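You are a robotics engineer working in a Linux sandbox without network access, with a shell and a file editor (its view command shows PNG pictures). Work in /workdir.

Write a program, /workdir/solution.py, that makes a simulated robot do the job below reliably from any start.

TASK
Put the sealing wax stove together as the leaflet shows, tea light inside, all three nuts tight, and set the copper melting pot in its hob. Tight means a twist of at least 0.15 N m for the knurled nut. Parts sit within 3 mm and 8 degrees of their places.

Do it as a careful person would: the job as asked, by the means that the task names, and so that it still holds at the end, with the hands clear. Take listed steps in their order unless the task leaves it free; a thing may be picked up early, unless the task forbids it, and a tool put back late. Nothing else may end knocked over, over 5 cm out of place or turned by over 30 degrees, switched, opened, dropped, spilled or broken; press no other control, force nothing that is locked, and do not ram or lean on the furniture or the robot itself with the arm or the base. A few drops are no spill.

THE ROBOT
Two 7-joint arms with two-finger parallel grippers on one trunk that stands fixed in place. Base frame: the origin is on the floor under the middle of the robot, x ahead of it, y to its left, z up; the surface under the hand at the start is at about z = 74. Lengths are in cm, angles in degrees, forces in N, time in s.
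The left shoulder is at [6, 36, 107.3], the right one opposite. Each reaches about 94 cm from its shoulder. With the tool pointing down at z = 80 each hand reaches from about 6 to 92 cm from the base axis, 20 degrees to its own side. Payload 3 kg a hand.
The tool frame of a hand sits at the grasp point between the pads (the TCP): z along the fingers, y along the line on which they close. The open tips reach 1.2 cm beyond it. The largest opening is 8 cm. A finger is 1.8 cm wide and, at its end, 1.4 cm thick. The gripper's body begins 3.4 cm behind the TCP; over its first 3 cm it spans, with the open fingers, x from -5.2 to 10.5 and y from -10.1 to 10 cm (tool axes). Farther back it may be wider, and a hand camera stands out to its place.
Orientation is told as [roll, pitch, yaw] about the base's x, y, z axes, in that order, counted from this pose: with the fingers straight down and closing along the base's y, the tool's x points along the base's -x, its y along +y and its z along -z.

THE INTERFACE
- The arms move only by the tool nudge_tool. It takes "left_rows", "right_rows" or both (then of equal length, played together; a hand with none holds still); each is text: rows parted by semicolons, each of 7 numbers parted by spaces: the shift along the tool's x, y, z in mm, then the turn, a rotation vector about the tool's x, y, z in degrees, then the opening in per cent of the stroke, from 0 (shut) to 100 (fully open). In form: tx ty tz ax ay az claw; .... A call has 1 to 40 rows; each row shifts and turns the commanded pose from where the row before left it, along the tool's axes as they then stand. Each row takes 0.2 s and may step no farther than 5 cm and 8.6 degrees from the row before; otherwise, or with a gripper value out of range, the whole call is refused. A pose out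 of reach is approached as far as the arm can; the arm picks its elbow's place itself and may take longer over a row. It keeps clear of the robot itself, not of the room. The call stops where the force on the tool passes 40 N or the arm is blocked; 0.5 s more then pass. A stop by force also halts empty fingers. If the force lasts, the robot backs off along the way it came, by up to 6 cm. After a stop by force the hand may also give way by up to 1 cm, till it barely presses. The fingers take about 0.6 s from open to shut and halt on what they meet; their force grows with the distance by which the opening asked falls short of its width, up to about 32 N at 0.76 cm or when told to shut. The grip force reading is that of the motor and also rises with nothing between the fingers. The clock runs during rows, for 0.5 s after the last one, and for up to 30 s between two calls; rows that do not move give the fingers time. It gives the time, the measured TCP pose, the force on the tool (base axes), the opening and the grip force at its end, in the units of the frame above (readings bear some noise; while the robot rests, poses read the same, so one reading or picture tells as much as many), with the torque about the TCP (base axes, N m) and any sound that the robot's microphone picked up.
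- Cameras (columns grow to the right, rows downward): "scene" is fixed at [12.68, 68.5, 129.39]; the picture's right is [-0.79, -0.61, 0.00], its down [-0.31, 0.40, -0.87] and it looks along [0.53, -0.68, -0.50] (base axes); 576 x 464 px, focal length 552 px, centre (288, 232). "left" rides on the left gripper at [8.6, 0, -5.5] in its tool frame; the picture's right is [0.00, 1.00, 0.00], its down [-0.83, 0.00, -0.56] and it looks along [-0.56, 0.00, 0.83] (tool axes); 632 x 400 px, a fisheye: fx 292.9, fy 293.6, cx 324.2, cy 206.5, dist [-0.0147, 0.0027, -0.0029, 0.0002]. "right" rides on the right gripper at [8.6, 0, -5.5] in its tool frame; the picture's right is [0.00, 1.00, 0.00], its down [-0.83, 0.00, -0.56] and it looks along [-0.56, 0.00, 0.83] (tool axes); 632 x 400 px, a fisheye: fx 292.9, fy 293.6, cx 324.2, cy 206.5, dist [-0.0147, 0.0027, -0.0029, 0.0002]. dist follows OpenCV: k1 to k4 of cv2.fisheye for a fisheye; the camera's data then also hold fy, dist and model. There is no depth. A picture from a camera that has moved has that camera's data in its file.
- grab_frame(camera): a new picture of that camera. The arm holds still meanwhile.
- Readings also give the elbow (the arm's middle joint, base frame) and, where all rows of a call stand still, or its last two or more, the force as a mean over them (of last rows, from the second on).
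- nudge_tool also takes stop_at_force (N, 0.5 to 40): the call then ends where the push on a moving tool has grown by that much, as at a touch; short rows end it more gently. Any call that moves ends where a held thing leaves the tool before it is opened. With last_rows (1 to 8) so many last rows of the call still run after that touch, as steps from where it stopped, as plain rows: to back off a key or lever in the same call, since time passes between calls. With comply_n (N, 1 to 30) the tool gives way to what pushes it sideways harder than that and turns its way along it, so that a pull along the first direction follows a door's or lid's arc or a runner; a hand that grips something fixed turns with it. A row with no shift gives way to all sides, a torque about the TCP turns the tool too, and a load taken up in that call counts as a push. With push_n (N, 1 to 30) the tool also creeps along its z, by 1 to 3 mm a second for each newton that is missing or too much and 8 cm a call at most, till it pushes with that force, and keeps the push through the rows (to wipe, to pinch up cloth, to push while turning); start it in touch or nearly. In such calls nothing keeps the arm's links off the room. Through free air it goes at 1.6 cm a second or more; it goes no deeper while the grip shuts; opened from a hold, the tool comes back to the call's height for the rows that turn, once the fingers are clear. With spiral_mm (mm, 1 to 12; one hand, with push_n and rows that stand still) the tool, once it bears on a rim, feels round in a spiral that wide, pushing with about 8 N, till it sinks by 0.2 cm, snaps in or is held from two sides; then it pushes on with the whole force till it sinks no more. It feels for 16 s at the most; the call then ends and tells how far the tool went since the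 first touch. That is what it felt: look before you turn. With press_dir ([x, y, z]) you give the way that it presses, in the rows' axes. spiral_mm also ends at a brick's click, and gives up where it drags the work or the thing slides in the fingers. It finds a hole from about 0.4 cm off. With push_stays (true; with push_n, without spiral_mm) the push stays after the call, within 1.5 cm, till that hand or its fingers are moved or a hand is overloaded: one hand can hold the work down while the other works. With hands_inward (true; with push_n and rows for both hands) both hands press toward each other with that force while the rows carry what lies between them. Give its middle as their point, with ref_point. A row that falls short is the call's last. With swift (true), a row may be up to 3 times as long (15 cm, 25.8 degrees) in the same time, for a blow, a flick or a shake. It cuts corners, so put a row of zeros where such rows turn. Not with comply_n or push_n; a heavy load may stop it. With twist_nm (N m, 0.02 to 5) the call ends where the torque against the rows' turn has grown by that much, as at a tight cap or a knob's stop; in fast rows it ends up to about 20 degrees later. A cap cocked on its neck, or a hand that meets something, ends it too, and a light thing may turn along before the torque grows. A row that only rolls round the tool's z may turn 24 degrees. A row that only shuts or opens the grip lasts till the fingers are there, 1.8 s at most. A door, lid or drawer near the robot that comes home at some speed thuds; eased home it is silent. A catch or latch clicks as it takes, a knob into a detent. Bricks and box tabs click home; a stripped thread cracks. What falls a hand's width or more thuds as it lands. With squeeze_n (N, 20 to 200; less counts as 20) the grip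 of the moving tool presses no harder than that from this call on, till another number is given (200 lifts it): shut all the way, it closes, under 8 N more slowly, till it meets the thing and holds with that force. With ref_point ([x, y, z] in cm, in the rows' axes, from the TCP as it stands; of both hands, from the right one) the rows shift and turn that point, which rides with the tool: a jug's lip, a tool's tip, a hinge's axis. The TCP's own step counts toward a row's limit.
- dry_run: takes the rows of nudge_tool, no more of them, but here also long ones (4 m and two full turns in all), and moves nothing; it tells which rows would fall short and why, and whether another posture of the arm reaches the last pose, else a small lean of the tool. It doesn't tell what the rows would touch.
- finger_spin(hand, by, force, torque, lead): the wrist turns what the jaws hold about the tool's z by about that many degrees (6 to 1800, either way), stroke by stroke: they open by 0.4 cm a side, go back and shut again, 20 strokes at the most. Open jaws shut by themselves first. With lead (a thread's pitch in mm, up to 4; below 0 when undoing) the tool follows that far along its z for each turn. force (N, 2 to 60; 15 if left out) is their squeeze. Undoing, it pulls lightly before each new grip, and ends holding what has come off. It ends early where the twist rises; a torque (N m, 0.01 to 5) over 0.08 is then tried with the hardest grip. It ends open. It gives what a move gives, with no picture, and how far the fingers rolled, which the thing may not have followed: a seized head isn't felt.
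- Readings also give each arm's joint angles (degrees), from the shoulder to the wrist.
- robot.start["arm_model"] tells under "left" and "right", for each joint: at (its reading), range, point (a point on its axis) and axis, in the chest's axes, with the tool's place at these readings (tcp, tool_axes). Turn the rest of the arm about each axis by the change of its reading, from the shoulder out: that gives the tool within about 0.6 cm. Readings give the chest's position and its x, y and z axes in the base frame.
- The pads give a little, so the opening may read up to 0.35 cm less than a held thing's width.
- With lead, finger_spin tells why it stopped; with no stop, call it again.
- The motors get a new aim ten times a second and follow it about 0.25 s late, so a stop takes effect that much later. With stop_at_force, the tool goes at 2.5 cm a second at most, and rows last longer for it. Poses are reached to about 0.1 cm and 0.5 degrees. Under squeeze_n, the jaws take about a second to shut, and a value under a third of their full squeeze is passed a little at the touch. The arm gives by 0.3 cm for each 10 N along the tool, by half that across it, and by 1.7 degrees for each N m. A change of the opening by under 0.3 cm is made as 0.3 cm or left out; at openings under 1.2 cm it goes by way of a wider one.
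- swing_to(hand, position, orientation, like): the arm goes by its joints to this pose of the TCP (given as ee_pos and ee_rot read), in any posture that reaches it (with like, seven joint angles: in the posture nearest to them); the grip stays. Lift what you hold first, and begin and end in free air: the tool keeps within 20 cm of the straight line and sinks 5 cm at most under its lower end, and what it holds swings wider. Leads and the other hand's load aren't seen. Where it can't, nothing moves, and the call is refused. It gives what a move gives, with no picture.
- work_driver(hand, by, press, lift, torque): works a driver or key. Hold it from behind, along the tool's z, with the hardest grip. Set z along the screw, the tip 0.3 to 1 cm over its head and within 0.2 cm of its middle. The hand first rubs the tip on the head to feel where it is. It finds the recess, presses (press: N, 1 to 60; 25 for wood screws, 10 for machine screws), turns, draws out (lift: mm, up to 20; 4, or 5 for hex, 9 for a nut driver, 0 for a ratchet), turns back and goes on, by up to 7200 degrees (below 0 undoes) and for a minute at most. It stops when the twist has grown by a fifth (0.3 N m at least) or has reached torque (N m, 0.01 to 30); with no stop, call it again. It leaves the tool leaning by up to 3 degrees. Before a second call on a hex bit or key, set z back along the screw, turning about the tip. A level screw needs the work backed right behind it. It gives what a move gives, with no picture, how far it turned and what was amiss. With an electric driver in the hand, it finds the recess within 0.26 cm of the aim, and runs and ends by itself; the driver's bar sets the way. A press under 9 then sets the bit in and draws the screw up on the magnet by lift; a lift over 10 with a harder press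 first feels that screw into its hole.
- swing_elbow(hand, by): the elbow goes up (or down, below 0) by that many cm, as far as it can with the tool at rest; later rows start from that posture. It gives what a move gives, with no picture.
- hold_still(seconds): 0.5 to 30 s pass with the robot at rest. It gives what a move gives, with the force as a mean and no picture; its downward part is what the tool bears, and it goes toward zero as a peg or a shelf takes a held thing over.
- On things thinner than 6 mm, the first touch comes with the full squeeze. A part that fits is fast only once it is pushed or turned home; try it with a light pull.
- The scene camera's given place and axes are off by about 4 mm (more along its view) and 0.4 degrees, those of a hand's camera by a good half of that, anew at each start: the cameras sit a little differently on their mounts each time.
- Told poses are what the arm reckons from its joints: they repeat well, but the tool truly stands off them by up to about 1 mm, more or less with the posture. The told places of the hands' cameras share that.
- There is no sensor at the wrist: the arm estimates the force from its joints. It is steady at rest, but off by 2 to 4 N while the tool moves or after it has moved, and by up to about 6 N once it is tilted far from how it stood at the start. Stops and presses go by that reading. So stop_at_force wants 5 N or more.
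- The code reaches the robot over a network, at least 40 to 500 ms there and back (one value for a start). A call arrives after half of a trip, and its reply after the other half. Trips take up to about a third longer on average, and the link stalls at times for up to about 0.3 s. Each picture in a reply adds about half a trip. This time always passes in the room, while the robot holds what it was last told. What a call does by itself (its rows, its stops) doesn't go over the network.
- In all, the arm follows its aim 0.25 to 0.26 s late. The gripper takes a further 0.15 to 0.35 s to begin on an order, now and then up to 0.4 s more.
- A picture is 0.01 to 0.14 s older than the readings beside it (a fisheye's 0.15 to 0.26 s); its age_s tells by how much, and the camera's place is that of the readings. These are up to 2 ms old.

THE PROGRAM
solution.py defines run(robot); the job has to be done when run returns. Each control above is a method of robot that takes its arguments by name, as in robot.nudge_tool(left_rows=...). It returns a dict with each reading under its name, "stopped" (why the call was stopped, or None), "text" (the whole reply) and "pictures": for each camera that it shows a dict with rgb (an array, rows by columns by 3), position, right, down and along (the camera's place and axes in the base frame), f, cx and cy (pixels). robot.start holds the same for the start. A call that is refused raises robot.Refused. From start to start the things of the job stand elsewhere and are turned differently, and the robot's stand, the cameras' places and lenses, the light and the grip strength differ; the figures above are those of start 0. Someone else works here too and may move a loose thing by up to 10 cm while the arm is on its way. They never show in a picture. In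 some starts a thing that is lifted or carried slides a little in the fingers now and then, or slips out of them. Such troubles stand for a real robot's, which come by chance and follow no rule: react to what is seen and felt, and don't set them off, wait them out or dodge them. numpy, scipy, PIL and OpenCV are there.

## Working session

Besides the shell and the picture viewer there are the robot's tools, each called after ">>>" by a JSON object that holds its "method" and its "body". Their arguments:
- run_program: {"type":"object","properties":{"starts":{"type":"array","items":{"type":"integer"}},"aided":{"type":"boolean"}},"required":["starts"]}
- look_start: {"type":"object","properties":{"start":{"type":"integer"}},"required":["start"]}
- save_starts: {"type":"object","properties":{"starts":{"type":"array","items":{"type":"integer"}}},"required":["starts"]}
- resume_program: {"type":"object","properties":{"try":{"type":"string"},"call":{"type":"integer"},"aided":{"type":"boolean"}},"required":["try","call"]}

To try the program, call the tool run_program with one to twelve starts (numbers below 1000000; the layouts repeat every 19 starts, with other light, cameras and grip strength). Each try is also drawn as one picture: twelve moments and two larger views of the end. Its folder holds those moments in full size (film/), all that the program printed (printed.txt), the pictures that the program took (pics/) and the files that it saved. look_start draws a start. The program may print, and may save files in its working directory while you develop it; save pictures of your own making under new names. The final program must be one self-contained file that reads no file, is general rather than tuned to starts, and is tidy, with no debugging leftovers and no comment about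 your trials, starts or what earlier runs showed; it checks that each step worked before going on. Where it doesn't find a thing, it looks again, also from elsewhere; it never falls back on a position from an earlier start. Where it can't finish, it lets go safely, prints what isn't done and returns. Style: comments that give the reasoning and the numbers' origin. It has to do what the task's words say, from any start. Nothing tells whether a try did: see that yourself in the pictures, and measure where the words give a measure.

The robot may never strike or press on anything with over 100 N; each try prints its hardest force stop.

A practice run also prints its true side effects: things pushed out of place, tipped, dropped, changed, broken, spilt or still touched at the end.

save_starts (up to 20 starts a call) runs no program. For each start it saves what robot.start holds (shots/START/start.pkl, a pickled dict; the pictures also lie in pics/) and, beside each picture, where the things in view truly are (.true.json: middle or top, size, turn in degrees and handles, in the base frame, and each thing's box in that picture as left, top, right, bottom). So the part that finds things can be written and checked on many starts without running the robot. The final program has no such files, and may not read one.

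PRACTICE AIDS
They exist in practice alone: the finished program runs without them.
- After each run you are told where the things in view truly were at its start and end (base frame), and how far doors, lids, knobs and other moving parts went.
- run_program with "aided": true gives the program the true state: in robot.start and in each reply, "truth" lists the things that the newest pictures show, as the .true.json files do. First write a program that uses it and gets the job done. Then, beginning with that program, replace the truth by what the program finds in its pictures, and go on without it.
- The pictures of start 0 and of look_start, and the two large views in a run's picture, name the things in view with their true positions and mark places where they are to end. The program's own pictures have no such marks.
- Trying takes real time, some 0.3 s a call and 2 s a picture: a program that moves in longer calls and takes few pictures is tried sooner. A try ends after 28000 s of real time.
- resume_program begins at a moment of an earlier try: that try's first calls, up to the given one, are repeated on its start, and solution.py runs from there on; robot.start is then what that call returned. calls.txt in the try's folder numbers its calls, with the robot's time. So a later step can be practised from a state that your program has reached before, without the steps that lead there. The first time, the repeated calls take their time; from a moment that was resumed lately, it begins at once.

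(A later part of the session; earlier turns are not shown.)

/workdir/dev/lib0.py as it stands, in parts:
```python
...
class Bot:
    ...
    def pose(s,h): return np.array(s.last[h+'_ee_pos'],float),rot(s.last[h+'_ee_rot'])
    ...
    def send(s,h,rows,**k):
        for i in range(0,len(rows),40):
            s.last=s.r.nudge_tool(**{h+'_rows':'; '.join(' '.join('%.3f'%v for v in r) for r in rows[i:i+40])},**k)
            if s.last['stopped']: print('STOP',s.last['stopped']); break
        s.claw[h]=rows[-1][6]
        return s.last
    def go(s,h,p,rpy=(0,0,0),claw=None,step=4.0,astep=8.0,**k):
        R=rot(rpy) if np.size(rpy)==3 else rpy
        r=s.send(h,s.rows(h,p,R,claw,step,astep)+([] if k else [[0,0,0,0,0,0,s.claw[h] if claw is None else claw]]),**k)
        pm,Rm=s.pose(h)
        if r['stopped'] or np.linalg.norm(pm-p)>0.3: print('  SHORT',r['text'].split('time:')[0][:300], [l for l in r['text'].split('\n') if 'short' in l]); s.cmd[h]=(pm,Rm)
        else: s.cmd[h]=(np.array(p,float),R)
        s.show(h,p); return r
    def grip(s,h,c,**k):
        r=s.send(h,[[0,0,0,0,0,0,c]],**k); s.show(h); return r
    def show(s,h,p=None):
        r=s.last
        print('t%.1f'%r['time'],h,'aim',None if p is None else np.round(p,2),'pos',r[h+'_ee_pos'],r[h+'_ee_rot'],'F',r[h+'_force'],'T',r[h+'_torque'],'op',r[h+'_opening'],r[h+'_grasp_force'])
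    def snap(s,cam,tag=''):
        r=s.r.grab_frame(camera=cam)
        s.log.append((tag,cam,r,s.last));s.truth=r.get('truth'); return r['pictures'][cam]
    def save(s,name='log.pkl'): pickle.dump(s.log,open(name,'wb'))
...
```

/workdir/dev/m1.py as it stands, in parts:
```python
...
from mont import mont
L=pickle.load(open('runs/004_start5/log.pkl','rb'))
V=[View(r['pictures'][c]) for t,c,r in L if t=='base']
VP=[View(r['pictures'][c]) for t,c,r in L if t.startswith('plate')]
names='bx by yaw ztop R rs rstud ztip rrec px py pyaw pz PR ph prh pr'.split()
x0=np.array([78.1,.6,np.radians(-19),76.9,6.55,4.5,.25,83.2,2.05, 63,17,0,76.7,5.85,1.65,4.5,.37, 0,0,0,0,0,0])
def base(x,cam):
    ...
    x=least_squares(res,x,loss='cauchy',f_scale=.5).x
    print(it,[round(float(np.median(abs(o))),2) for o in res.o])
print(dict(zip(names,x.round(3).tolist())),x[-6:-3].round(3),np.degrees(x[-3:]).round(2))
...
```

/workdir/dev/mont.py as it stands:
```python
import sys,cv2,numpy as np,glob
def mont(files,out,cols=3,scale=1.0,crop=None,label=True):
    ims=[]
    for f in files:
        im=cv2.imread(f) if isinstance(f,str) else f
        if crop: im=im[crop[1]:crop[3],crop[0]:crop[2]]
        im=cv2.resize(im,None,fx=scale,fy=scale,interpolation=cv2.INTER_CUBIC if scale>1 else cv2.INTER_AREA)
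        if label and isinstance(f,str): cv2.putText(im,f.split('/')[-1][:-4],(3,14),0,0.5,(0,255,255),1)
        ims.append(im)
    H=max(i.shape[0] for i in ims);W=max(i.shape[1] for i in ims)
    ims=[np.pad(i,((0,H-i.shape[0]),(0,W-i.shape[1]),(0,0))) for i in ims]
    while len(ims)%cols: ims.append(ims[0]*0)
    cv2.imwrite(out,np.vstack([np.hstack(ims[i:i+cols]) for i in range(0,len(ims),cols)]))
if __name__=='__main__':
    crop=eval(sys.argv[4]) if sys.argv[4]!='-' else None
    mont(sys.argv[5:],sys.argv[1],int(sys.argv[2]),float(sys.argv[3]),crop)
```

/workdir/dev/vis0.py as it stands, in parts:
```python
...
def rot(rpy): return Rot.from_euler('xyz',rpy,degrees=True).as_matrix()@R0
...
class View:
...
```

View /workdir/pics/a.png

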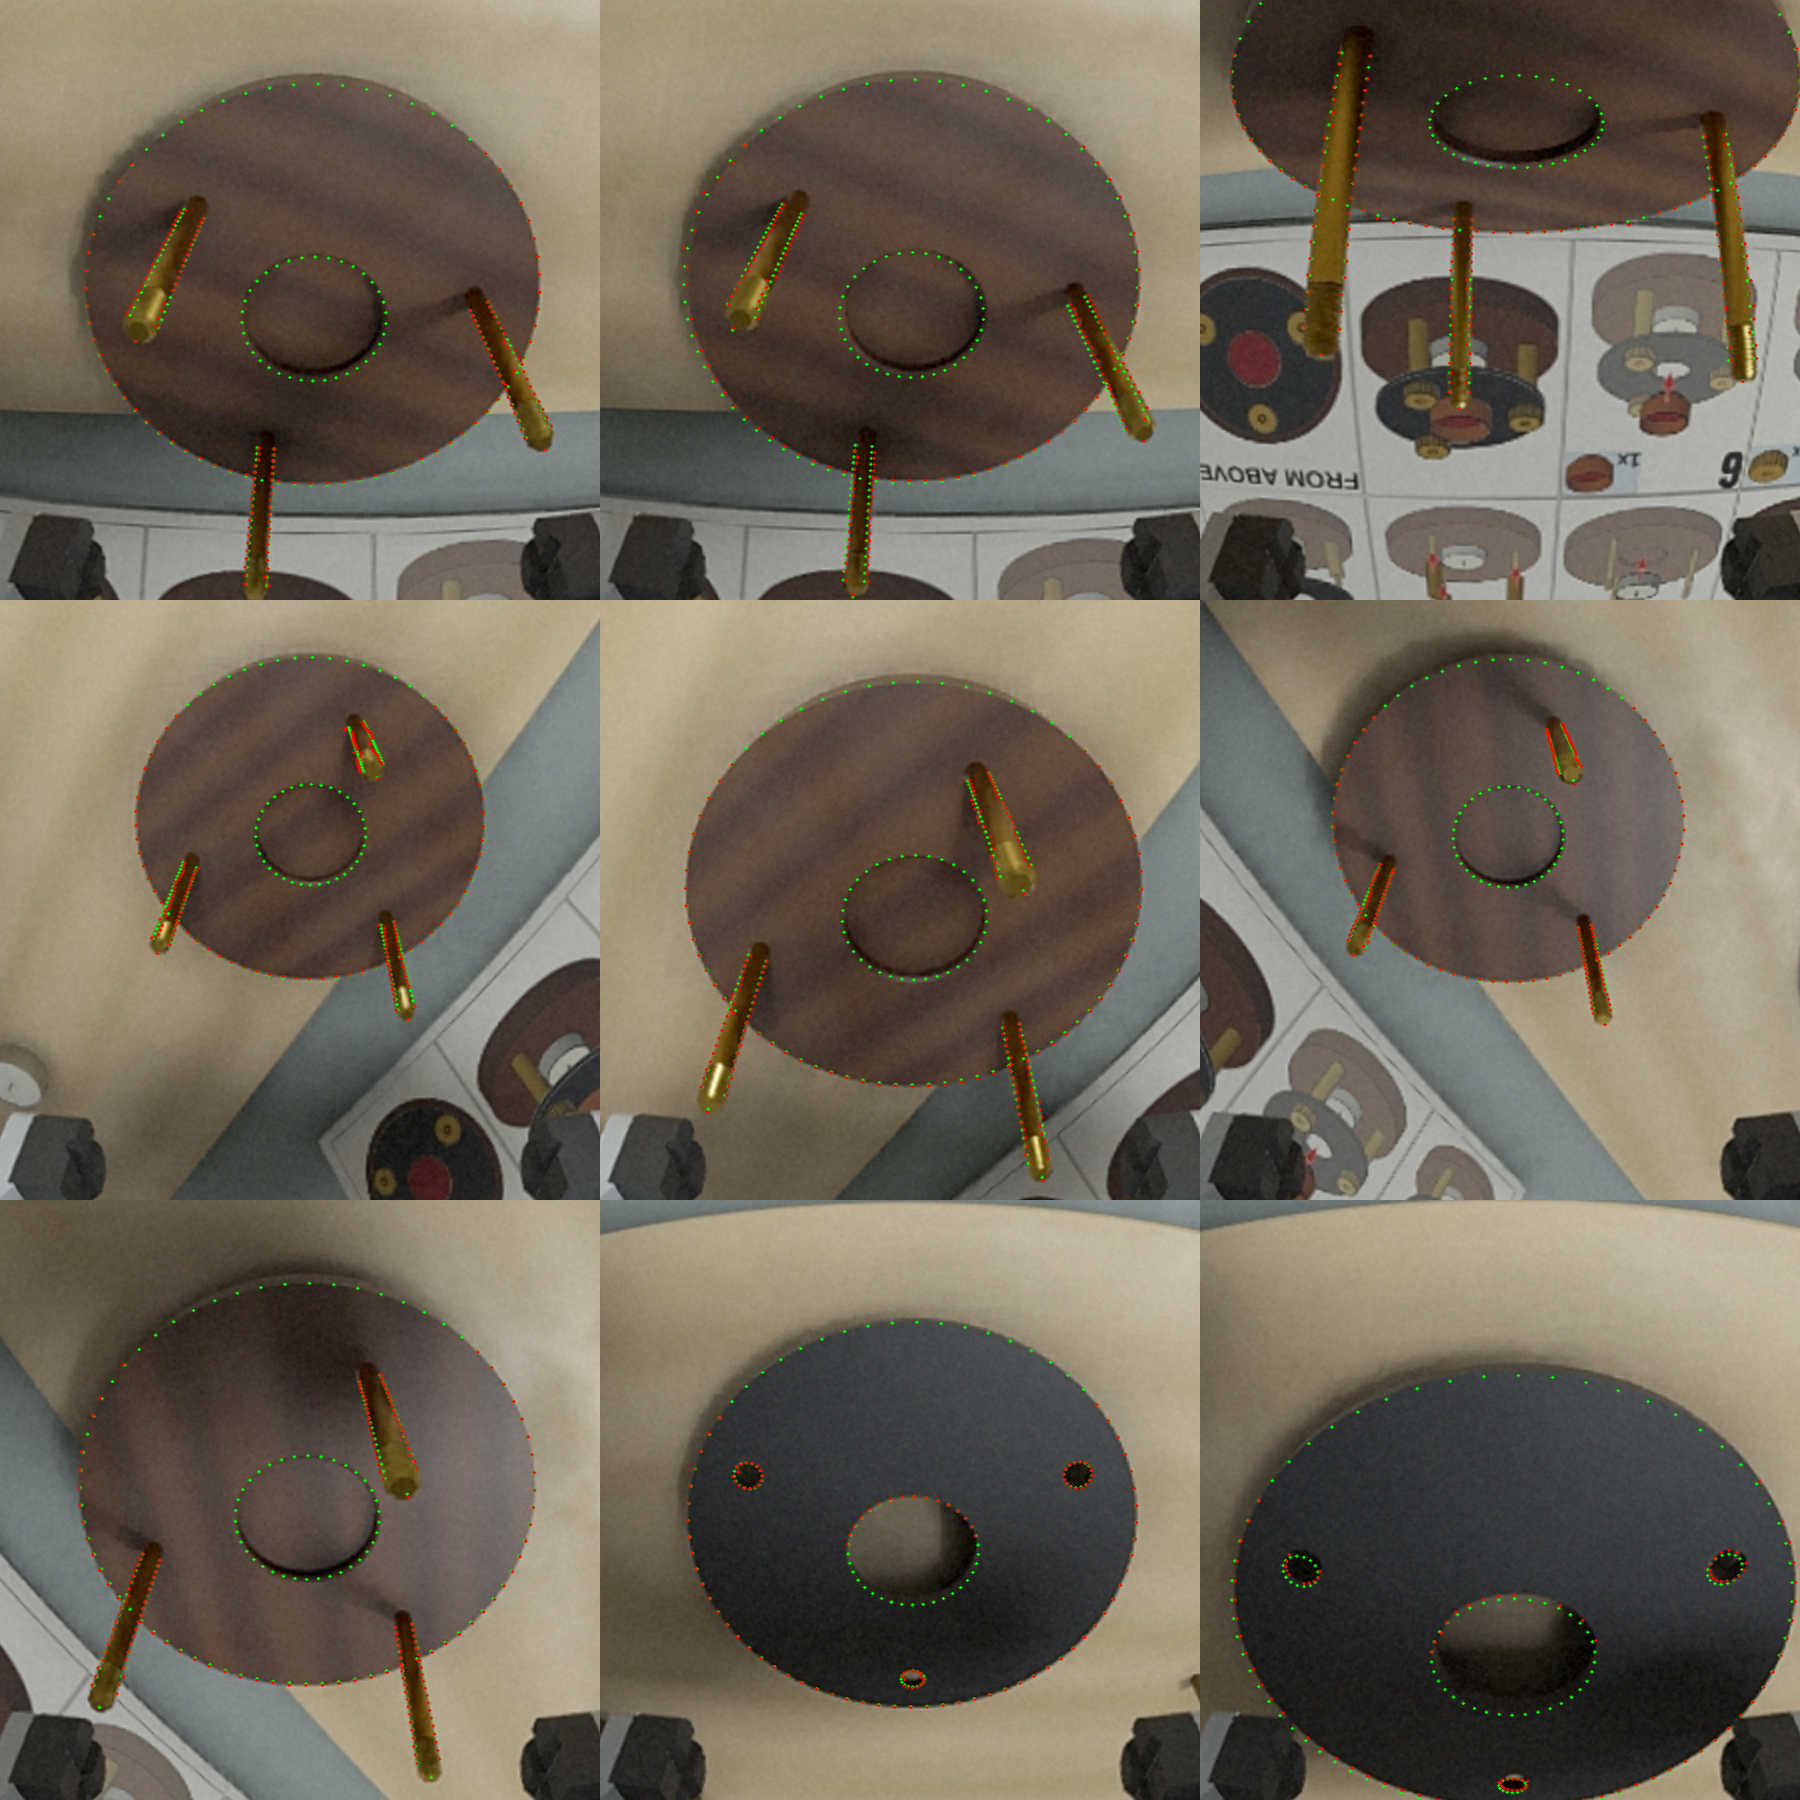

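```bash
cd /workdir; cat > dev/e4.py <<'E'
def run(robot):
    b=Bot(robot)
    c=np.array([67.2,4.0]); pc=np.array([68.,22])
    def look(h,c,z,yaw,fw,pitch,tag):
        a=np.radians(yaw); b.go(h,[c[0]+fw*np.cos(a),c[1]+fw*np.sin(a),z],[0,pitch,yaw])
        for i in range(2):
            b.send(h,[[0,0,0,0,0,0,100]]); b.show(h)
        b.snap(h,tag)
    b.go('right',[50,-35,100])
    for yaw in (-120,-60,0,60,120):
        look('left',c,88,yaw,0,0,'base'); look('left',c,94,yaw,4,0,'base')
    look('left',c,90,0,0,-25,'base')
    for yaw in (90,0,-90):
        look('left',pc,88,yaw,2,0,'plate'); look('left',pc,84,yaw,0,0,'plate'); b.go('left',[*pc,88],[0,0,yaw])
    b.go('left',[55,30,100])
    for yaw in (-90,0,90):
        look('right',c,88,yaw,0,0,'base'); look('right',c,94,yaw,4,0,'base')
    s=c+4.5*np.array([np.cos(4.1888),np.sin(4.1888)])
    o=[0,0,-30]
    b.go('right',[*s,90],o,claw=40);
    b.go('right',[*s,82.5],o,stop_at_force=10); b.grip('right',0)
    r=robot.hold_still(seconds=1); print(r['right_force'])
    b.go('right',[*s,84.5],o,step=1); b.snap('scene');print(b.truth[0])
    r=robot.hold_still(seconds=1); print(r['right_force'])
    b.go('right',[s[0]+9,s[1]-2,84.5],o,step=1); b.snap('scene');print(b.truth[0])
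    b.go('right',[s[0]+9,s[1]-2,82.5],o,step=1,stop_at_force=10); b.grip('right',60)
    b.go('right',[s[0]+9,s[1]-2,92],o); b.snap('right')
    b.save()
E
cat dev/lib0.py dev/e4.py > solution.py
```

```text
(no output)
```

>>> {"method": "run_program", "body": {"starts": [7], "aided": true}}

```text
start 7: the program ran to its end; ended at 145 s after 110 calls; force stops 0; side effects: none; picture: runs/006_start7/film.png
truly, at the start (base frame, cm): stove base middle [67.2, 4.0, 79.0], turned -90.0 degrees; tea light middle [59.8, -12.7, 75.7], turned 153.0 degrees; brass pillar middle [84.1, 11.9, 77.2], turned 110.0 degrees; brass pillar middle [58.6, 29.4, 76.3], turned 156.0 degrees; brass pillar middle [78.5, 32.5, 77.2], turned -105.0 degrees; hob plate middle [68.0, 22.0, 76.5], turned -90.0 degrees; copper melting pot middle [80.3, -25.2, 76.2], turned 61.0 degrees; knurled nut middle [71.0, -5.8, 75.6], turned 65.0 degrees; knurled nut middle [70.9, -27.9, 75.6], turned -168.0 degrees; knurled nut middle [82.5, -18.9, 75.6], turned 117.0 degrees; stove work board middle [74.0, 4.0, 75.1], turned -90.0 degrees
truly, at the end (base frame, cm): stove base middle [76.2, 2.0, 79.0], turned -90.0 degrees; tea light middle [59.8, -12.7, 75.7], turned 153.0 degrees; brass pillar middle [84.1, 11.9, 77.2], turned 110.0 degrees; brass pillar middle [58.6, 29.4, 76.3], turned 156.0 degrees; brass pillar middle [78.5, 32.5, 77.2], turned -105.0 degrees; hob plate middle [68.0, 22.0, 76.5], turned -90.0 degrees; copper melting pot middle [80.3, -25.2, 76.2], turned 61.0 degrees; knurled nut middle [71.0, -5.8, 75.6], turned 65.0 degrees; knurled nut middle [70.9, -27.9, 75.6], turned -168.0 degrees; knurled nut middle [82.5, -18.9, 75.6], turned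 117.0 degrees; stove work board middle [74.0, 4.0, 75.1], turned -90.0 degrees; stove leaflet middle [103.3, 12.5, 87.3], turned -94.0 degrees
, -2.1] T [0.18, -0.07, 0.09] op 7.99 0.1
t109.1 right aim [71.2  4.  94. ] pos [71.21, 3.91, 93.97] [-0.2, 0.0, -0.3] F [1.0, 1.8, -2.2] T [-0.21, 0.03, -0.09] op 7.99 0.1
t110.1 right aim None pos [71.21, 3.93, 93.95] [-0.2, 0.0, -0.3] F [1.0, 1.8, -2.4] T [-0.2, 0.03, -0.1] op 7.99 0.0
t111.1 right aim None pos [71.21, 3.93, 93.95] [-0.2, 0.0, -0.3] F [1.0, 1.8, -2.4] T [-0.21, 0.03, -0.09] op 7.99 0.1
t115.0 right aim [67.2  4.  88. ] pos [67.25, 3.94, 87.96] [-0.2, 0.1, 90.1] F [-0.6, 0.0, -2.4] T [0.11, 0.04, 0.05] op 7.99 0.1
t116.1 right aim None pos [67.26, 3.94, 87.97] [-0.2, 0.0, 90.0] F [-0.5, -0.1, -2.5] T [0.12, 0.05, 0.05] op 7.99 0.1
t117.1 right aim None pos [67.26, 3.94, 87.97] [-0.2, 0.0, 90.0] F [-0.5, -0.1, -2.5] T [0.12, 0.05, 0.06] op 7.99 0.0
t119.0 right aim [67.2  8.  94. ] pos [67.23, 8.01, 93.96] [-0.2, 0.1, 90.0] F [0.5, -0.3, -1.7] T [0.12, 0.02, 0.08] op 7.99 0.0
t120.0 right aim None pos [67.26, 7.97, 93.96] [-0.2, 0.1, 90.0] F [0.6, -0.5, -1.7] T [0.13, 0.02, 0.09] op 7.99 0.1
t121.0 right aim None pos [67.26, 7.97, 93.96] [-0.2, 0.1, 90.0] F [0.6, -0.4, -1.7] T [0.13, 0.03, 0.09] op 7.99 0.0
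t125.5 right aim [64.95  0.1  90.  ] pos [64.99, 0.07, 89.88] [-0.2, -0.2, -30.0] F [0.8, -0.3, -3.2] T [0.36, 0.14, 0.07] op 3.17 0.1
t129.3 right aim [64.95  0.1  82.5 ] pos [64.97, 0.09, 82.4] [-0.2, -0.2, -29.9] F [-0.6, -0.9, -1.5] T [0.12, 0.03, 0.03] op 3.17 0.1
t130.7 right aim None pos [64.98, 0.05, 82.39] [-0.1, -0.2, -29.9] F [-0.7, -1.4, -1.5] T [0.18, 0.02, 0.01] op 0.56 28.3
[-1.0, -0.9, -1.5]
t133.9 right aim [64.95  0.1  84.5 ] pos [64.98, 0.07, 84.44] [-0.2, 0.1, -29.9] F [-0.2, -0.2, -4.8] T [0.16, 0.09, 0.02] op 0.56 28.0
{'name': 'stove base', 'centre': [67.2, 4.0, 81.0], 'size': [13.1, 13.1, 8.3], 'yaw': -90.0, 'tilt': 0, 'foot_top_z': [76.8, 85.2]}
[-0.2, -0.8, -4.8]
t139.2 right aim [73.95 -1.9  84.5 ] pos [73.97, -1.9, 84.41] [-0.2, 0.1, -29.9] F [0.1, 0.1, -4.3] T [-0.27, 0.08, 0.03] op 0.56 27.9
{'name': 'stove base', 'centre': [76.2, 2.1, 81.1], 'size': [13.1, 13.1, 8.3], 'yaw': -90.0, 'tilt': 0, 'foot_top_z': [76.9, 85.3]}
t141.2 right aim [73.95 -1.9  82.5 ] pos [73.98, -1.93, 82.48] [-0.2, 0.1, -29.9] F [-0.8, 0.6, -4.1] T [-0.03, -0.01, -0.02] op 0.56 28.0
t142.8 right aim None pos [74.01, -1.92, 82.47] [-0.2, 0.1, -29.9] F [-0.4, 0.5, -1.7] T [0.06, 0.06, 0.04] op 4.84 0.0
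t144.5 right aim [73.95 -1.9  92.  ] pos [74.0, -1.93, 91.93] [-0.1, 0.0, -29.9] F [1.7, -0.4, -2.6] T [0.0, 0.15, 0.03] op 4.84 0.1
```

```bash
cd /workdir; cut -c1-110 runs/006_start7/printed.txt | sed -n 2,16p; grep -c SHORT runs/006_start7/printed.txt; sed -e "s#004_start5#006_start7#; s#for t,c,r in L if t=='base'#for t,c,r,_ in L if t=='base' and c=='left'#; s#for t,c,r in L if t.startswith#for t,c,r,_ in L if t.startswith#; s#78.1,.6,np.radians(-19)#67.2,4.0,0#; s#63,17,0,76.7#68,22,0,76.7#" dev/m1.py > dev/m2.py; python3 dev/m2.py; python3 - <<'E'
import sys; sys.path.insert(0,'dev')
from vis0 import *
L=pickle.load(open('runs/006_start7/log.pkl','rb'))
for t,c,r,l in L[::2]:
    if c=='scene': continue
    v=View(r['pictures'][c]); R=rot(l[c+'_ee_rot']); print(c,(R.T@(v.pos-l[c+'_ee_pos'])).round(2),Rot.from_matrix(R.T@v.R).as_euler('xyz',degrees=True).round(2))
E
```

```text
t5.9 left aim [67.2  4.  88. ] pos [67.21, 4.02, 87.97] [0.0, -0.1, -120.1] F [0.2, 0.2, -0.3] T [-0.06, 0.15,
t6.9 left aim None pos [67.2, 4.01, 88.04] [0.0, -0.1, -120.0] F [0.6, 0.2, 0.1] T [-0.03, 0.17, -0.02] op 7.9
t7.9 left aim None pos [67.2, 4.01, 88.04] [0.0, -0.1, -120.0] F [0.6, 0.3, 0.1] T [-0.04, 0.16, -0.02] op 7.9
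t9.8 left aim [65.2   0.54 94.  ] pos [65.15, 0.49, 94.02] [0.0, -0.1, -120.0] F [-1.3, 0.4, 0.8] T [-0.05, -0
t10.8 left aim None pos [65.17, 0.51, 94.01] [0.0, -0.1, -120.0] F [-1.2, 0.4, 0.7] T [-0.05, -0.17, 0.0] op 7
t11.8 left aim None pos [65.17, 0.51, 94.01] [0.0, -0.1, -120.0] F [-1.2, 0.4, 0.8] T [-0.05, -0.17, 0.0] op 7
t14.9 left aim [67.2  4.  88. ] pos [67.16, 3.99, 88.06] [-0.2, -0.1, -60.2] F [-1.6, 0.4, 0.8] T [-0.03, -0.1
t15.9 left aim None pos [67.17, 4.0, 88.05] [-0.2, -0.1, -60.3] F [-1.6, 0.5, 0.8] T [-0.04, -0.17, -0.02] op 
t16.9 left aim None pos [67.17, 4.0, 88.05] [-0.2, -0.1, -60.3] F [-1.6, 0.5, 0.7] T [-0.04, -0.17, -0.02] op 
t18.7 left aim [69.2   0.54 94.  ] pos [69.16, 0.46, 94.03] [-0.2, 0.0, -60.3] F [-2.0, 2.3, -0.8] T [-0.15, -
t19.8 left aim None pos [69.17, 0.49, 94.02] [-0.2, -0.1, -60.3] F [-2.0, 2.3, -0.9] T [-0.15, -0.13, 0.02] op
t20.8 left aim None pos [69.17, 0.49, 94.02] [-0.2, -0.1, -60.3] F [-2.0, 2.3, -0.9] T [-0.15, -0.13, 0.02] op
t23.8 left aim [67.2  4.  88. ] pos [67.2, 4.01, 88.05] [-0.1, 0.0, 0.1] F [1.0, -1.7, 1.4] T [0.19, 0.05, 0.0
t24.9 left aim None pos [67.2, 4.0, 88.05] [-0.1, 0.0, 0.0] F [0.9, -1.6, 1.5] T [0.18, 0.05, 0.06] op 7.99 0.
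t25.9 left aim None pos [67.2, 4.0, 88.05] [-0.1, 0.0, 0.0] F [0.9, -1.6, 1.5] T [0.18, 0.05, 0.07] op 7.99 0.
0
0 [0.18, 0.12, 0.11, 0.07, 0.28, 0.21, 0.16, 0.16, 0.12, 0.19, 0.23, 0.14, 0.14, 0.27, 0.15, 0.19, 0.15]
1 [0.22, 0.12, 0.1, 0.09, 0.27, 0.22, 0.1, 0.14, 0.11, 0.11, 0.17, 0.09, 0.17, 0.24, 0.13, 0.18, 0.15]
2 [0.36, 0.15, 0.3, 0.2, 0.27, 0.27, 0.14, 0.22, 0.16, 0.14, 0.27, 0.11, 0.16, 0.25, 0.13, 0.24, 0.13]
3 [0.36, 0.16, 0.3, 0.18, 0.27, 0.24, 0.15, 0.2, 0.15, 0.13, 0.27, 0.12, 0.11, 0.23, 0.13, 0.22, 0.12]
4 [0.34, 0.15, 0.26, 0.18, 0.26, 0.24, 0.15, 0.21, 0.15, 0.13, 0.26, 0.11, 0.12, 0.22, 0.13, 0.21, 0.11]
5 [0.34, 0.16, 0.26, 0.18, 0.25, 0.24, 0.15, 0.21, 0.15, 0.13, 0.25, 0.11, 0.12, 0.22, 0.12, 0.21, 0.12]
{'bx': 67.132, 'by': 4.128, 'yaw': 0.003, 'ztop': 76.99, 'R': 6.593, 'rs': 4.603, 'rstud': 0.274, 'ztip': 83.127, 'rrec': 2.05, 'px': 67.919, 'py': 22.135, 'pyaw': 0.006, 'pz': 76.581, 'PR': 5.902, 'ph': 1.68, 'prh': 4.606, 'pr': 0.362} [-0.097 -0.168 -0.31 ] [ 0.15  0.37 -0.08]
left [ 8.58 -0.1  -5.35] [-3.431e+01  7.000e-02  9.005e+01]
left [ 8.67 -0.06 -5.37] [-3.422e+01 -2.000e-02  8.998e+01]
left [ 8.63  0.08 -5.36] [-3.419e+01 -2.000e-02  9.005e+01]
left [ 8.53  0.09 -5.35] [-34.16   0.    89.99]
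left [ 8.43  0.03 -5.37] [-3.416e+01  1.000e-02  9.000e+01]
left [ 8.68  0.12 -5.44] [-34.17  -0.1   90.04]
left [ 8.49  0.07 -5.4 ] [-3.418e+01  4.000e-02  8.998e+01]
left [ 8.64  0.1  -5.34] [-3.417e+01 -8.000e-02  9.002e+01]
left [ 8.66 -0.08 -5.33] [-34.27  -0.    90.03]
right [ 8.45 -0.09 -5.5 ] [-3.43e+01 -4.00e-02  9.00e+01]
right [ 8.65 -0.09 -5.49] [-3.422e+01 -6.000e-02  9.005e+01]
right [ 8.68  0.1  -5.5 ] [-3.422e+01  3.000e-02  9.000e+01]
```

```bash
cd /workdir; python3 - <<'E'
import sys; sys.path.insert(0,'dev')
from vis0 import *
np.set_printoptions(suppress=True,linewidth=160)
L=pickle.load(open('runs/006_start7/log.pkl','rb'))
for t,c,r,l in L:
    if c=='scene': continue
    v=View(r['pictures'][c]); R=rot(l[c+'_ee_rot']); print(c,l[c+'_ee_pos'],l[c+'_ee_rot'][2],'d',(v.pos-l[c+'_ee_pos']-R@[8.6,0,-5.5]).round(2),np.round(l[c+'_joint angles']))
for s in range(19):
    l=pickle.load(open(f'shots/{s}/start.pkl','rb'))
    o=[]
    for c in ('left','right'):
        v=View(l['pictures'][c]); R=rot(l[c+'_ee_rot']); o+=[c[0],l[c+'_ee_pos'],(v.pos-l[c+'_ee_pos']-R@[8.6,0,-5.5]).round(2),(np.array(l['arm_model'][c]['tcp'])@np.array(l['chest axes'])+l['chest position']-l[c+'_ee_pos']).round(2)]
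    print(s,*o)
E
```

```text
left [67.2, 4.01, 88.04] -120.0 d [-0.09  0.03 -0.14] [ 12.  39.  19.  93. -15.  51. -84.]
left [65.17, 0.51, 94.01] -120.0 d [-0.08  0.08 -0.15] [ 14.  34.  21.  92. -14.  56. -81.]
left [67.17, 4.0, 88.05] -60.3 d [-0.09  0.03 -0.12] [ 20.  38.   9.  93.  -7.  50. -29.]
left [69.17, 0.49, 94.02] -60.3 d [-0.09  0.04 -0.14] [ 22.  39.  10.  81.  -7.  60. -27.]
left [67.2, 4.0, 88.05] 0.0 d [-0.03  0.08 -0.14] [28. 37. -1. 93.  1. 50. 27.]
left [71.15, 3.94, 94.02] 0.0 d [-0.03  0.07 -0.16] [27. 39. -1. 80.  1. 60. 26.]
left [67.16, 3.97, 88.02] 59.7 d [-0.04  0.11 -0.15] [ 37.  38. -11.  93.   9.  50.  82.]
left [69.2, 7.43, 94.03] 59.7 d [-0.05  0.07 -0.14] [ 34.  34. -12.  91.   8.  56.  80.]
left [67.23, 3.98, 88.04] 119.8 d [-0.11  0.13 -0.13] [ 74.  60. -62.  90.  57.  66. 119.]
left [65.21, 7.49, 94.03] 119.8 d [-0.12  0.12 -0.16] [ 79.  53. -69.  98.  53.  69. 116.]
left [67.23, 3.94, 90.03] -0.1 d [-0.05  0.12 -0.09] [ 75.  43. -48. 109.  40.  23.   6.]
left [68.02, 23.96, 88.05] 90.1 d [-0.08  0.12 -0.15] [ 63.  49. -60. 105.  51.  58.  71.]
left [68.01, 21.96, 84.01] 90.0 d [-0.07  0.11 -0.1 ] [ 63.  54. -57. 104.  55.  56.  71.]
left [69.99, 21.99, 88.0] 0.0 d [-0.03  0.08 -0.12] [ 53.  43. -47. 101.  39.  53. -11.]
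left [68.02, 21.97, 84.01] 0.0 d [-0.04  0.1  -0.15] [ 53.  44. -44. 105.  41.  48. -12.]
left [68.02, 19.97, 88.03] -89.8 d [-0.08  0.05 -0.13] [ 44.  34. -32. 106.  24.  47. -90.]
left [68.03, 22.01, 84.0] -89.8 d [-0.08  0.06 -0.17] [ 41.  38. -30. 107.  26.  43. -94.]
right [67.22, 3.93, 87.98] -90.0 d [-0.09 -0.12 -0.03] [ 41.  45. -10.  80.   9.  55. 119.]
right [67.23, -0.01, 94.02] -90.0 d [-0.09 -0.15 -0.  ] [ 39.  36. -11.  86.   8.  58. 116.]
right [67.24, 3.93, 87.98] -0.3 d [-0.04 -0.07 -0.01] [29. 45.  5. 80. -4. 55. 36.]
right [71.21, 3.93, 93.95] -0.3 d [-0.05 -0.09 -0.01] [28. 49.  5. 64. -4. 67. 34.]
right [67.26, 3.94, 87.97] 90.0 d [-0.06 -0.06  0.02] [ 18.  47.  20.  80. -17.  56. -48.]
right [67.26, 7.97, 93.96] 90.0 d [-0.1  -0.08 -0.  ] [ 22.  47.  21.  70. -17.  66. -47.]
right [74.0, -1.93, 91.93] -29.9 d [-0.04 -0.12  0.01] [27. 49. -1. 67.  1. 64. 56.]
0 l [56.79, 20.64, 104.54] [ 0.04  0.11 -0.1 ] [-0.03  0.01  0.03] r [51.27, -14.51, 104.36] [-0.06  0.03 -0.02] [0.01 0.02 0.  ]
1 l [52.94, 21.02, 107.99] [ 0.01 -0.09 -0.08] [-0.01 -0.01  0.02] r [47.34, -26.37, 100.54] [ 0.04 -0.05 -0.06] [ 0.   -0.01  0.01]
2 l [50.33, 30.03, 105.99] [-0.   -0.14 -0.13] [-0.   -0.01  0.02] r [59.33, -23.58, 109.83] [ 0.15 -0.05  0.  ] [-0.02 -0.03  0.02]
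3 l [40.54, 6.48, 107.93] [ 0.04  0.12 -0.15] [-0.02  0.02  0.  ] r [61.37, -33.16, 108.46] [-0.08  0.01  0.  ] [-0.01  0.    0.01]
4 l [56.16, 22.06, 107.69] [ 0.13 -0.05 -0.12] [ 0.   -0.02 -0.01] r [47.76, -27.75, 104.85] [ 0.1   0.09 -0.01] [ 0.   -0.02  0.  ]
5 l [48.85, 22.68, 106.65] [ 0.09 -0.04 -0.12] [ 0.   -0.01 -0.01] r [51.65, -26.25, 109.59] [0.12 0.05 0.01] [-0.01 -0.02  0.  ]
6 l [58.6, 22.03, 100.84] [ 0.13  0.01 -0.1 ] [-0.02 -0.02  0.  ] r [50.22, -14.08, 103.06] [-0.    0.07  0.01] [-0.   -0.01  0.01]
7 l [51.78, 27.18, 101.1] [-0.06  0.11 -0.12] [-0.01  0.02  0.02] r [56.51, -23.79, 99.27] [-0.02 -0.11  0.  ] [ 0.01 -0.01  0.  ]
8 l [49.82, 22.0, 106.29] [-0.05  0.01 -0.1 ] [ 0.02 -0.01  0.03] r [61.55, -26.92, 105.89] [ 0.04 -0.1  -0.01] [ 0.   -0.02  0.02]
9 l [58.34, 26.69, 110.04] [-0.07 -0.05 -0.12] [-0.   -0.01  0.02] r [60.19, -35.27, 105.05] [ 0.13 -0.07  0.02] [ 0.01 -0.02  0.02]
10 l [50.47, 11.48, 103.32] [-0.03  0.08 -0.11] [-0.01  0.    0.  ] r [40.44, -34.08, 101.86] [-0.01 -0.07  0.01] [ 0.   -0.   -0.01]
11 l [56.02, 18.18, 102.27] [-0.11  0.04 -0.12] [-0.01  0.01  0.01] r [51.86, -37.7, 104.36] [ 0.03 -0.11 -0.02] [-0.01  0.01  0.  ]
12 l [62.31, 28.41, 106.6] [-0.12  0.02 -0.14] [-0.01  0.    0.  ] r [63.83, -25.13, 105.57] [ 0.05 -0.14  0.02] [-0.01  0.01 -0.02]
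13 l [56.33, 26.98, 104.72] [ 0.16  0.04 -0.15] [-0.01 -0.02  0.01] r [58.8, -22.06, 107.15] [-0.01  0.1   0.01] [ 0.01 -0.01  0.02]
14 l [60.79, 17.55, 103.3] [-0.02  0.07 -0.11] [0.01 0.01 0.01] r [49.23, -35.4, 108.3] [ 0.02 -0.06 -0.  ] [ 0.01 -0.    0.02]
15 l [47.53, 22.87, 105.86] [-0.   -0.1  -0.12] [ 0.   -0.02  0.  ] r [56.41, -20.32, 108.13] [ 0.13 -0.01  0.  ] [0.01 0.   0.  ]
16 l [55.19, 15.88, 99.43] [-0.06  0.06 -0.15] [ 0.01  0.01 -0.  ] r [55.93, -33.68, 105.23] [-0.01 -0.09 -0.03] [-0.01  0.   -0.01]
17 l [52.46, 29.8, 107.85] [-0.07 -0.06 -0.15] [ 0.01 -0.02  0.01] r [56.03, -28.9, 103.51] [ 0.1 -0.1  0. ] [ 0.01 -0.01  0.01]
18 l [48.56, 18.45, 102.52] [ 0.07  0.08 -0.13] [-0.01 -0.02  0.02] r [59.49, -29.88, 103.38] [-0.05  0.04 -0.  ] [ 0.   -0.01  0.  ]
```

```bash
cd /workdir; python3 - <<'E'
s=open('dev/m2.py').read()
s=s.replace("names=","""import os
MODE=sys.argv[1]; HAND=sys.argv[2]
def mk(c,r,l):
    v=View(r['pictures'][c]); R=rot(l[c+'_ee_rot']); a=np.radians(34.29)
    M=np.array([[0,1,0],[-np.cos(a),0,-np.sin(a)],[-np.sin(a),0,np.cos(a)]]).T
    if MODE=='B': v.pos=l[c+'_ee_pos']+R@[8.6,0,-5.5]; v.R=R@M
    if MODE=='C': v.pos=l[c+'_ee_pos']+v.R@M.T@[8.6,0,-5.5]
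    return v
V=[mk(c,r,l) for t,c,r,l in L if t=='base' and c==HAND]
VP=[mk(c,r,l) for t,c,r,l in L if t=='plate' and c==HAND]
names=""")
s=s.replace("    print(it,","    if it==5: print(np.median(abs(np.concatenate(res.o))).round(3),")
open('dev/m2.py','w').write(s)
E
for h in left right; do for m in A B C; do echo $h $m; python3 dev/m2.py $m $h; done; done
```

```text
left A
0.182 [0.34, 0.16, 0.26, 0.18, 0.25, 0.24, 0.15, 0.21, 0.15, 0.13, 0.25, 0.11, 0.12, 0.22, 0.12, 0.21, 0.12]
{'bx': 67.132, 'by': 4.128, 'yaw': 0.003, 'ztop': 76.99, 'R': 6.593, 'rs': 4.603, 'rstud': 0.274, 'ztip': 83.127, 'rrec': 2.05, 'px': 67.919, 'py': 22.135, 'pyaw': 0.006, 'pz': 76.581, 'PR': 5.902, 'ph': 1.68, 'prh': 4.606, 'pr': 0.362} [-0.097 -0.168 -0.31 ] [ 0.15  0.37 -0.08]
left B
0.183 [0.25, 0.27, 0.23, 0.21, 0.15, 0.23, 0.2, 0.17, 0.14, 0.16, 0.21, 0.11, 0.15, 0.23, 0.16, 0.15, 0.13]
{'bx': 67.215, 'by': 4.068, 'yaw': -0.001, 'ztop': 77.126, 'R': 6.605, 'rs': 4.612, 'rstud': 0.277, 'ztip': 83.271, 'rrec': 2.05, 'px': 68.005, 'py': 22.063, 'pyaw': 0.0, 'pz': 76.74, 'PR': 5.903, 'ph': 1.683, 'prh': 4.608, 'pr': 0.363} [ 0.019 -0.117 -0.314] [ 0.27 -0.03  0.14]
left C
0.184 [0.22, 0.37, 0.21, 0.19, 0.15, 0.23, 0.18, 0.17, 0.22, 0.17, 0.24, 0.09, 0.11, 0.18, 0.16, 0.14, 0.13]
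{'bx': 67.214, 'by': 4.056, 'yaw': -0.001, 'ztop': 77.113, 'R': 6.604, 'rs': 4.612, 'rstud': 0.277, 'ztip': 83.256, 'rrec': 2.05, 'px': 68.0, 'py': 22.051, 'pyaw': -0.001, 'pz': 76.727, 'PR': 5.902, 'ph': 1.682, 'prh': 4.607, 'pr': 0.362} [ 0.018 -0.143 -0.295] [ 0.17 -0.04  0.15]
right A
0.251 [0.36, 0.23, 0.27, 0.25, 0.22, 0.2]
{'bx': 67.101, 'by': 3.953, 'yaw': 0.002, 'ztop': 77.099, 'R': 6.589, 'rs': 4.586, 'rstud': 0.267, 'ztip': 83.289, 'rrec': 2.05, 'px': 68.0, 'py': 22.0, 'pyaw': 0.0, 'pz': 76.7, 'PR': 5.85, 'ph': 1.65, 'prh': 4.5, 'pr': 0.37} [-0.106 -0.046 -0.003] [-0.13  0.26 -0.17]
right B
0.247 [0.28, 0.31, 0.31, 0.16, 0.2, 0.23]
{'bx': 67.192, 'by': 4.063, 'yaw': -0.0, 'ztop': 77.18, 'R': 6.577, 'rs': 4.582, 'rstud': 0.27, 'ztip': 83.33, 'rrec': 2.05, 'px': 68.0, 'py': 22.0, 'pyaw': 0.0, 'pz': 76.7, 'PR': 5.85, 'ph': 1.65, 'prh': 4.5, 'pr': 0.37} [-0.109 -0.011 -0.015] [-0.14  0.23 -0.06]
right C
0.23 [0.3, 0.27, 0.28, 0.16, 0.18, 0.22]
{'bx': 67.186, 'by': 4.051, 'yaw': -0.001, 'ztop': 77.154, 'R': 6.585, 'rs': 4.586, 'rstud': 0.27, 'ztip': 83.318, 'rrec': 2.05, 'px': 68.0, 'py': 22.0, 'pyaw': 0.0, 'pz': 76.7, 'PR': 5.85, 'ph': 1.65, 'prh': 4.5, 'pr': 0.37} [-0.108 -0.024 -0.012] [-0.18  0.23 -0.05]
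```

```bash
cd /workdir; cat >> dev/lib0.py <<'E'
def say(r):
    keys=('time','left_','right_','chest')
    print('   SAY',[l for l in r['text'].split('\n') if not l.startswith(keys)])
def pol(a): return np.array([np.cos(np.radians(a)),np.sin(np.radians(a))])
def near(a,step,to): return a+step*round((to-a)/step)
def tr(b,cam,*names):
    b.snap(cam,'t')
    for t in b.truth:
        if any(n in t['name'] for n in names): print('   TRUE',t['name'],t['centre'],t['yaw'],t['tilt'],{k:v for k,v in t.items() if k not in('name','centre','yaw','tilt','size','box','foot_top_z')})
E
cat > dev/e5.py <<'E'
def run(robot):
    b=Bot(robot)
    c=np.array([64.9,-9.7])+[0,.04]; sa=78+90
    S=[c+4.6*pol(sa+120*k) for k in range(3)]
    b.go('left',[55,30,100])
    # tea light
    h='right'; t=[63.2,-44]; o=[0,-6,0]
    b.go(h,[*t,84],o,claw=70); b.go(h,[*t,77.0],o,step=1.5); b.grip(h,0,squeeze_n=20); b.go(h,[*t,90],o)
    o=[0,-6,near(sa+60,120,20)]
    b.go(h,[*c,90],o); tr(b,h,'tea','base'); b.go(h,[*c,80.3],o,stop_at_force=8); tr(b,h,'tea','base'); b.go(h,[*c,78.7],o,stop_at_force=6,step=.2); tr(b,h,'tea','base')
    b.grip(h,60); b.go(h,[*c,90],o); tr(b,h,'tea','base'); b.go(h,[55,-35,100])
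    h='left'
    for (x,y,z),s in zip(((53.6,13.1,76.3),(59.3,15.2,77.2),(72.1,11.3,77.2)),S):
        o=[0,0,-20]
        b.go(h,[x,y,90],o,claw=45); b.go(h,[x,y,z+2.3],o,step=2); b.grip(h,0,squeeze_n=200); b.go(h,[x,y,91],o)
        b.go(h,[*s,91],o); b.go(h,[*s,88.2],o,step=1); tr(b,h,'pillar','base')
        r=b.go(h,[*s,86.5],o,step=.2,stop_at_force=6); say(r)
        if r['stopped']:
            r=b.send(h,[[0,0,0,0,0,0,0]]*3,push_n=8,spiral_mm=4); say(r); b.show(h); b.cmd[h]=b.pose(h); s=b.pose(h)[0][:2]
        r=b.go(h,[*s,81.4],o,step=.5,stop_at_force=8); say(r)
        b.grip(h,40); b.go(h,[*s,90],o); tr(b,h,'pillar','base')
    pc=np.array([63.3,5.44]); g=pc+3.66*pol(60); o=[0,0,-30]
    b.go(h,[*g,88],o,claw=73); b.go(h,[*g,77.2],o,step=1,stop_at_force=8); b.grip(h,0); tr(b,h,'hob')
    b.go(h,[*g,88],o,step=2); tr(b,h,'hob')
    ga=near(sa+60,120,60); g=c+3.66*pol(ga); o=[0,0,ga-90]
    b.go(h,[*g,88],o); b.go(h,[*g,84.6],o,step=1); tr(b,h,'hob','base')
    r=b.go(h,[*g,82.3],o,step=.2,stop_at_force=7); say(r); tr(b,h,'hob','base')
    b.grip(h,70); b.go(h,[*g,92],o); tr(b,h,'hob','base')
    b.go(h,[55,30,100]); tr(b,h,'hob')
    h='right'; s=S[0]; x,y=64.9,-24.4; o=[0,0,20]
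    b.go(h,[x,y,86],o,claw=55); b.go(h,[x,y,76.55],o,step=1.5); b.grip(h,0,squeeze_n=200); b.go(h,[x,y,88],o)
    b.go(h,[*s,88],o); b.go(h,[*s,85.3],o,step=1); tr(b,h,'nut','base')
    r=b.go(h,[*s,83.8],o,step=.1,stop_at_force=5); say(r); tr(b,h,'nut','base')
    b.save()
E
cat dev/lib0.py dev/e5.py > solution.py
```

```text
(no output)
```

>>> {"method": "run_program", "body": {"starts": [3], "aided": true}}

```text
start 3: the program ran to its end; ended at 116 s after 76 calls; force stops 0; side effects: stove nut is still touched; picture: runs/007_start3/film.png
truly, at the start (base frame, cm): stove base middle [64.9, -9.7, 79.0], turned 78.0 degrees; tea light middle [63.2, -44.0, 75.7], turned -90.0 degrees; brass pillar middle [72.1, 11.3, 77.2], turned -115.0 degrees; brass pillar middle [59.3, 15.2, 77.2], turned -16.0 degrees; brass pillar middle [53.6, 13.1, 76.3], turned 172.0 degrees; hob plate middle [63.3, 5.4, 76.5], turned -90.0 degrees; copper melting pot middle [73.2, -47.0, 76.2], turned 96.0 degrees; knurled nut middle [64.9, -24.4, 75.6], turned -136.0 degrees; knurled nut middle [63.5, -30.8, 75.6], turned 17.0 degrees; knurled nut middle [76.8, -29.6, 75.6], turned -164.0 degrees; stove work board middle [69.4, -12.6, 75.1], turned -90.0 degrees
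truly, at the end (base frame, cm): stove base middle [64.9, -9.7, 79.1], turned 78.0 degrees; tea light middle [64.9, -9.6, 77.4], turned -102.0 degrees; brass pillar middle [67.9, -6.2, 79.4], turned -116.0 degrees; brass pillar middle [59.6, 15.1, 77.2], turned -4.0 degrees; brass pillar middle [60.3, -8.7, 79.4], turned 179.0 degrees; hob plate middle [64.9, -9.7, 81.6], turned -41.0 degrees; copper melting pot middle [73.2, -47.0, 76.2], turned 96.0 degrees; knurled nut middle [60.3, -8.7, 83.4], turned -138.0 degrees; knurled nut middle [63.5, -30.8, 75.6], turned 17.0 degrees; knurled nut middle [76.8, -29.6, 75.6], turned -164.0 degrees; stove work board middle [69.4, -12.6, 75.1], turned -90.0 degrees; stove leaflet middle [99.8, -7.7, 87.3], turned -89.0 degrees
 changed by as much as was asked; the commanded pose now lies on the row's line, as far along as the tool got"]
   TRUE stove base [64.9, -9.7, 79.0] 78.0 0 {}
   TRUE hob plate [64.9, -9.6, 82.2] -43.0 2 {}
t98.7 left aim None pos [63.76, -6.19, 82.63] [0.1, -0.2, 18.0] F [0.9, 0.4, 2.6] T [0.07, 0.06, -0.03] op 5.57 0.1
t100.1 left aim [63.77 -6.18 92.  ] pos [63.63, -6.22, 92.08] [0.2, -0.2, 17.9] F [-0.1, -0.2, 1.1] T [-0.04, 0.03, -0.03] op 5.57 0.0
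   TRUE stove base [64.9, -9.7, 79.0] 78.0 0 {}
   TRUE hob plate [64.9, -9.7, 81.6] -41.0 11 {}
t103.1 left aim [ 55  30 100] pos [54.86, 29.91, 100.13] [0.2, -0.5, 0.1] F [0.7, -0.1, 1.6] T [0.06, 0.12, -0.03] op 5.57 0.0
   TRUE hob plate [64.9, -9.7, 81.6] -41.0 11 {}
t105.3 right aim [ 64.9 -24.4  86. ] pos [64.82, -24.4, 86.08] [0.1, -0.1, 19.7] F [0.9, 0.0, 0.4] T [0.02, 0.04, -0.05] op 4.35 0.1
  SHORT  []
t107.5 right aim [ 64.9  -24.4   76.55] pos [64.96, -24.37, 77.03] [1.3, -0.6, 20.0] F [-3.3, -2.1, 6.9] T [0.84, 0.08, 0.0] op 4.35 0.0
t109.2 right aim None pos [64.95, -24.37, 77.03] [1.4, -0.4, 19.9] F [-3.1, -1.9, 6.9] T [0.82, 0.15, 0.11] op 2.38 26.4
  SHORT  []
t110.6 right aim [ 64.9 -24.4  88. ] pos [64.78, -24.22, 87.63] [-1.2, 0.6, 19.6] F [0.1, 1.3, -1.6] T [-0.01, 0.12, -0.02] op 2.38 25.8
t112.4 right aim [60.4 -8.7 88. ] pos [60.42, -8.65, 87.94] [0.1, -0.2, 20.3] F [-0.1, -0.9, 0.5] T [0.19, 0.04, -0.22] op 2.38 26.3
t113.8 right aim [60.4 -8.7 85.3] pos [60.41, -8.65, 85.31] [0.1, -0.2, 20.3] F [-0.3, -1.1, 0.1] T [0.11, 0.0, 0.07] op 2.38 26.3
   TRUE stove base [64.9, -9.7, 79.0] 78.0 0 {}
   TRUE knurled nut [60.3, -8.7, 83.9] -136.0 1 {}
   TRUE knurled nut [63.5, -30.8, 75.6] 17.0 0 {}
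   TRUE knurled nut [76.8, -29.6, 75.6] -164.0 0 {}
STOP stopped in row 8 (right hand): the force on the tool changed by as much as was asked; the commanded pose now lies on the row's line, as far along as the tool got
  SHORT  []
t116.1 right aim [60.4 -8.7 83.8] pos [60.41, -8.75, 84.8] [0.3, -0.2, 20.3] F [1.2, -0.4, 0.5] T [0.13, 0.16, 0.04] op 2.36 25.6
   SAY ["right joints allow a turn about the tool's z of: [150.0, -250.0]", "stopped in row 8 (right hand): the force on the tool changed by as much as was asked; the commanded pose now lies on the row's line, as far along as the tool got"]
   TRUE stove base [64.9, -9.7, 79.1] 78.0 0 {}
   TRUE knurled nut [60.3, -8.7, 83.4] -138.0 0 {}
   TRUE knurled nut [63.5, -30.8, 75.6] 17.0 0 {}
   TRUE knurled nut [76.8, -29.6, 75.6] -164.0 0 {}
```

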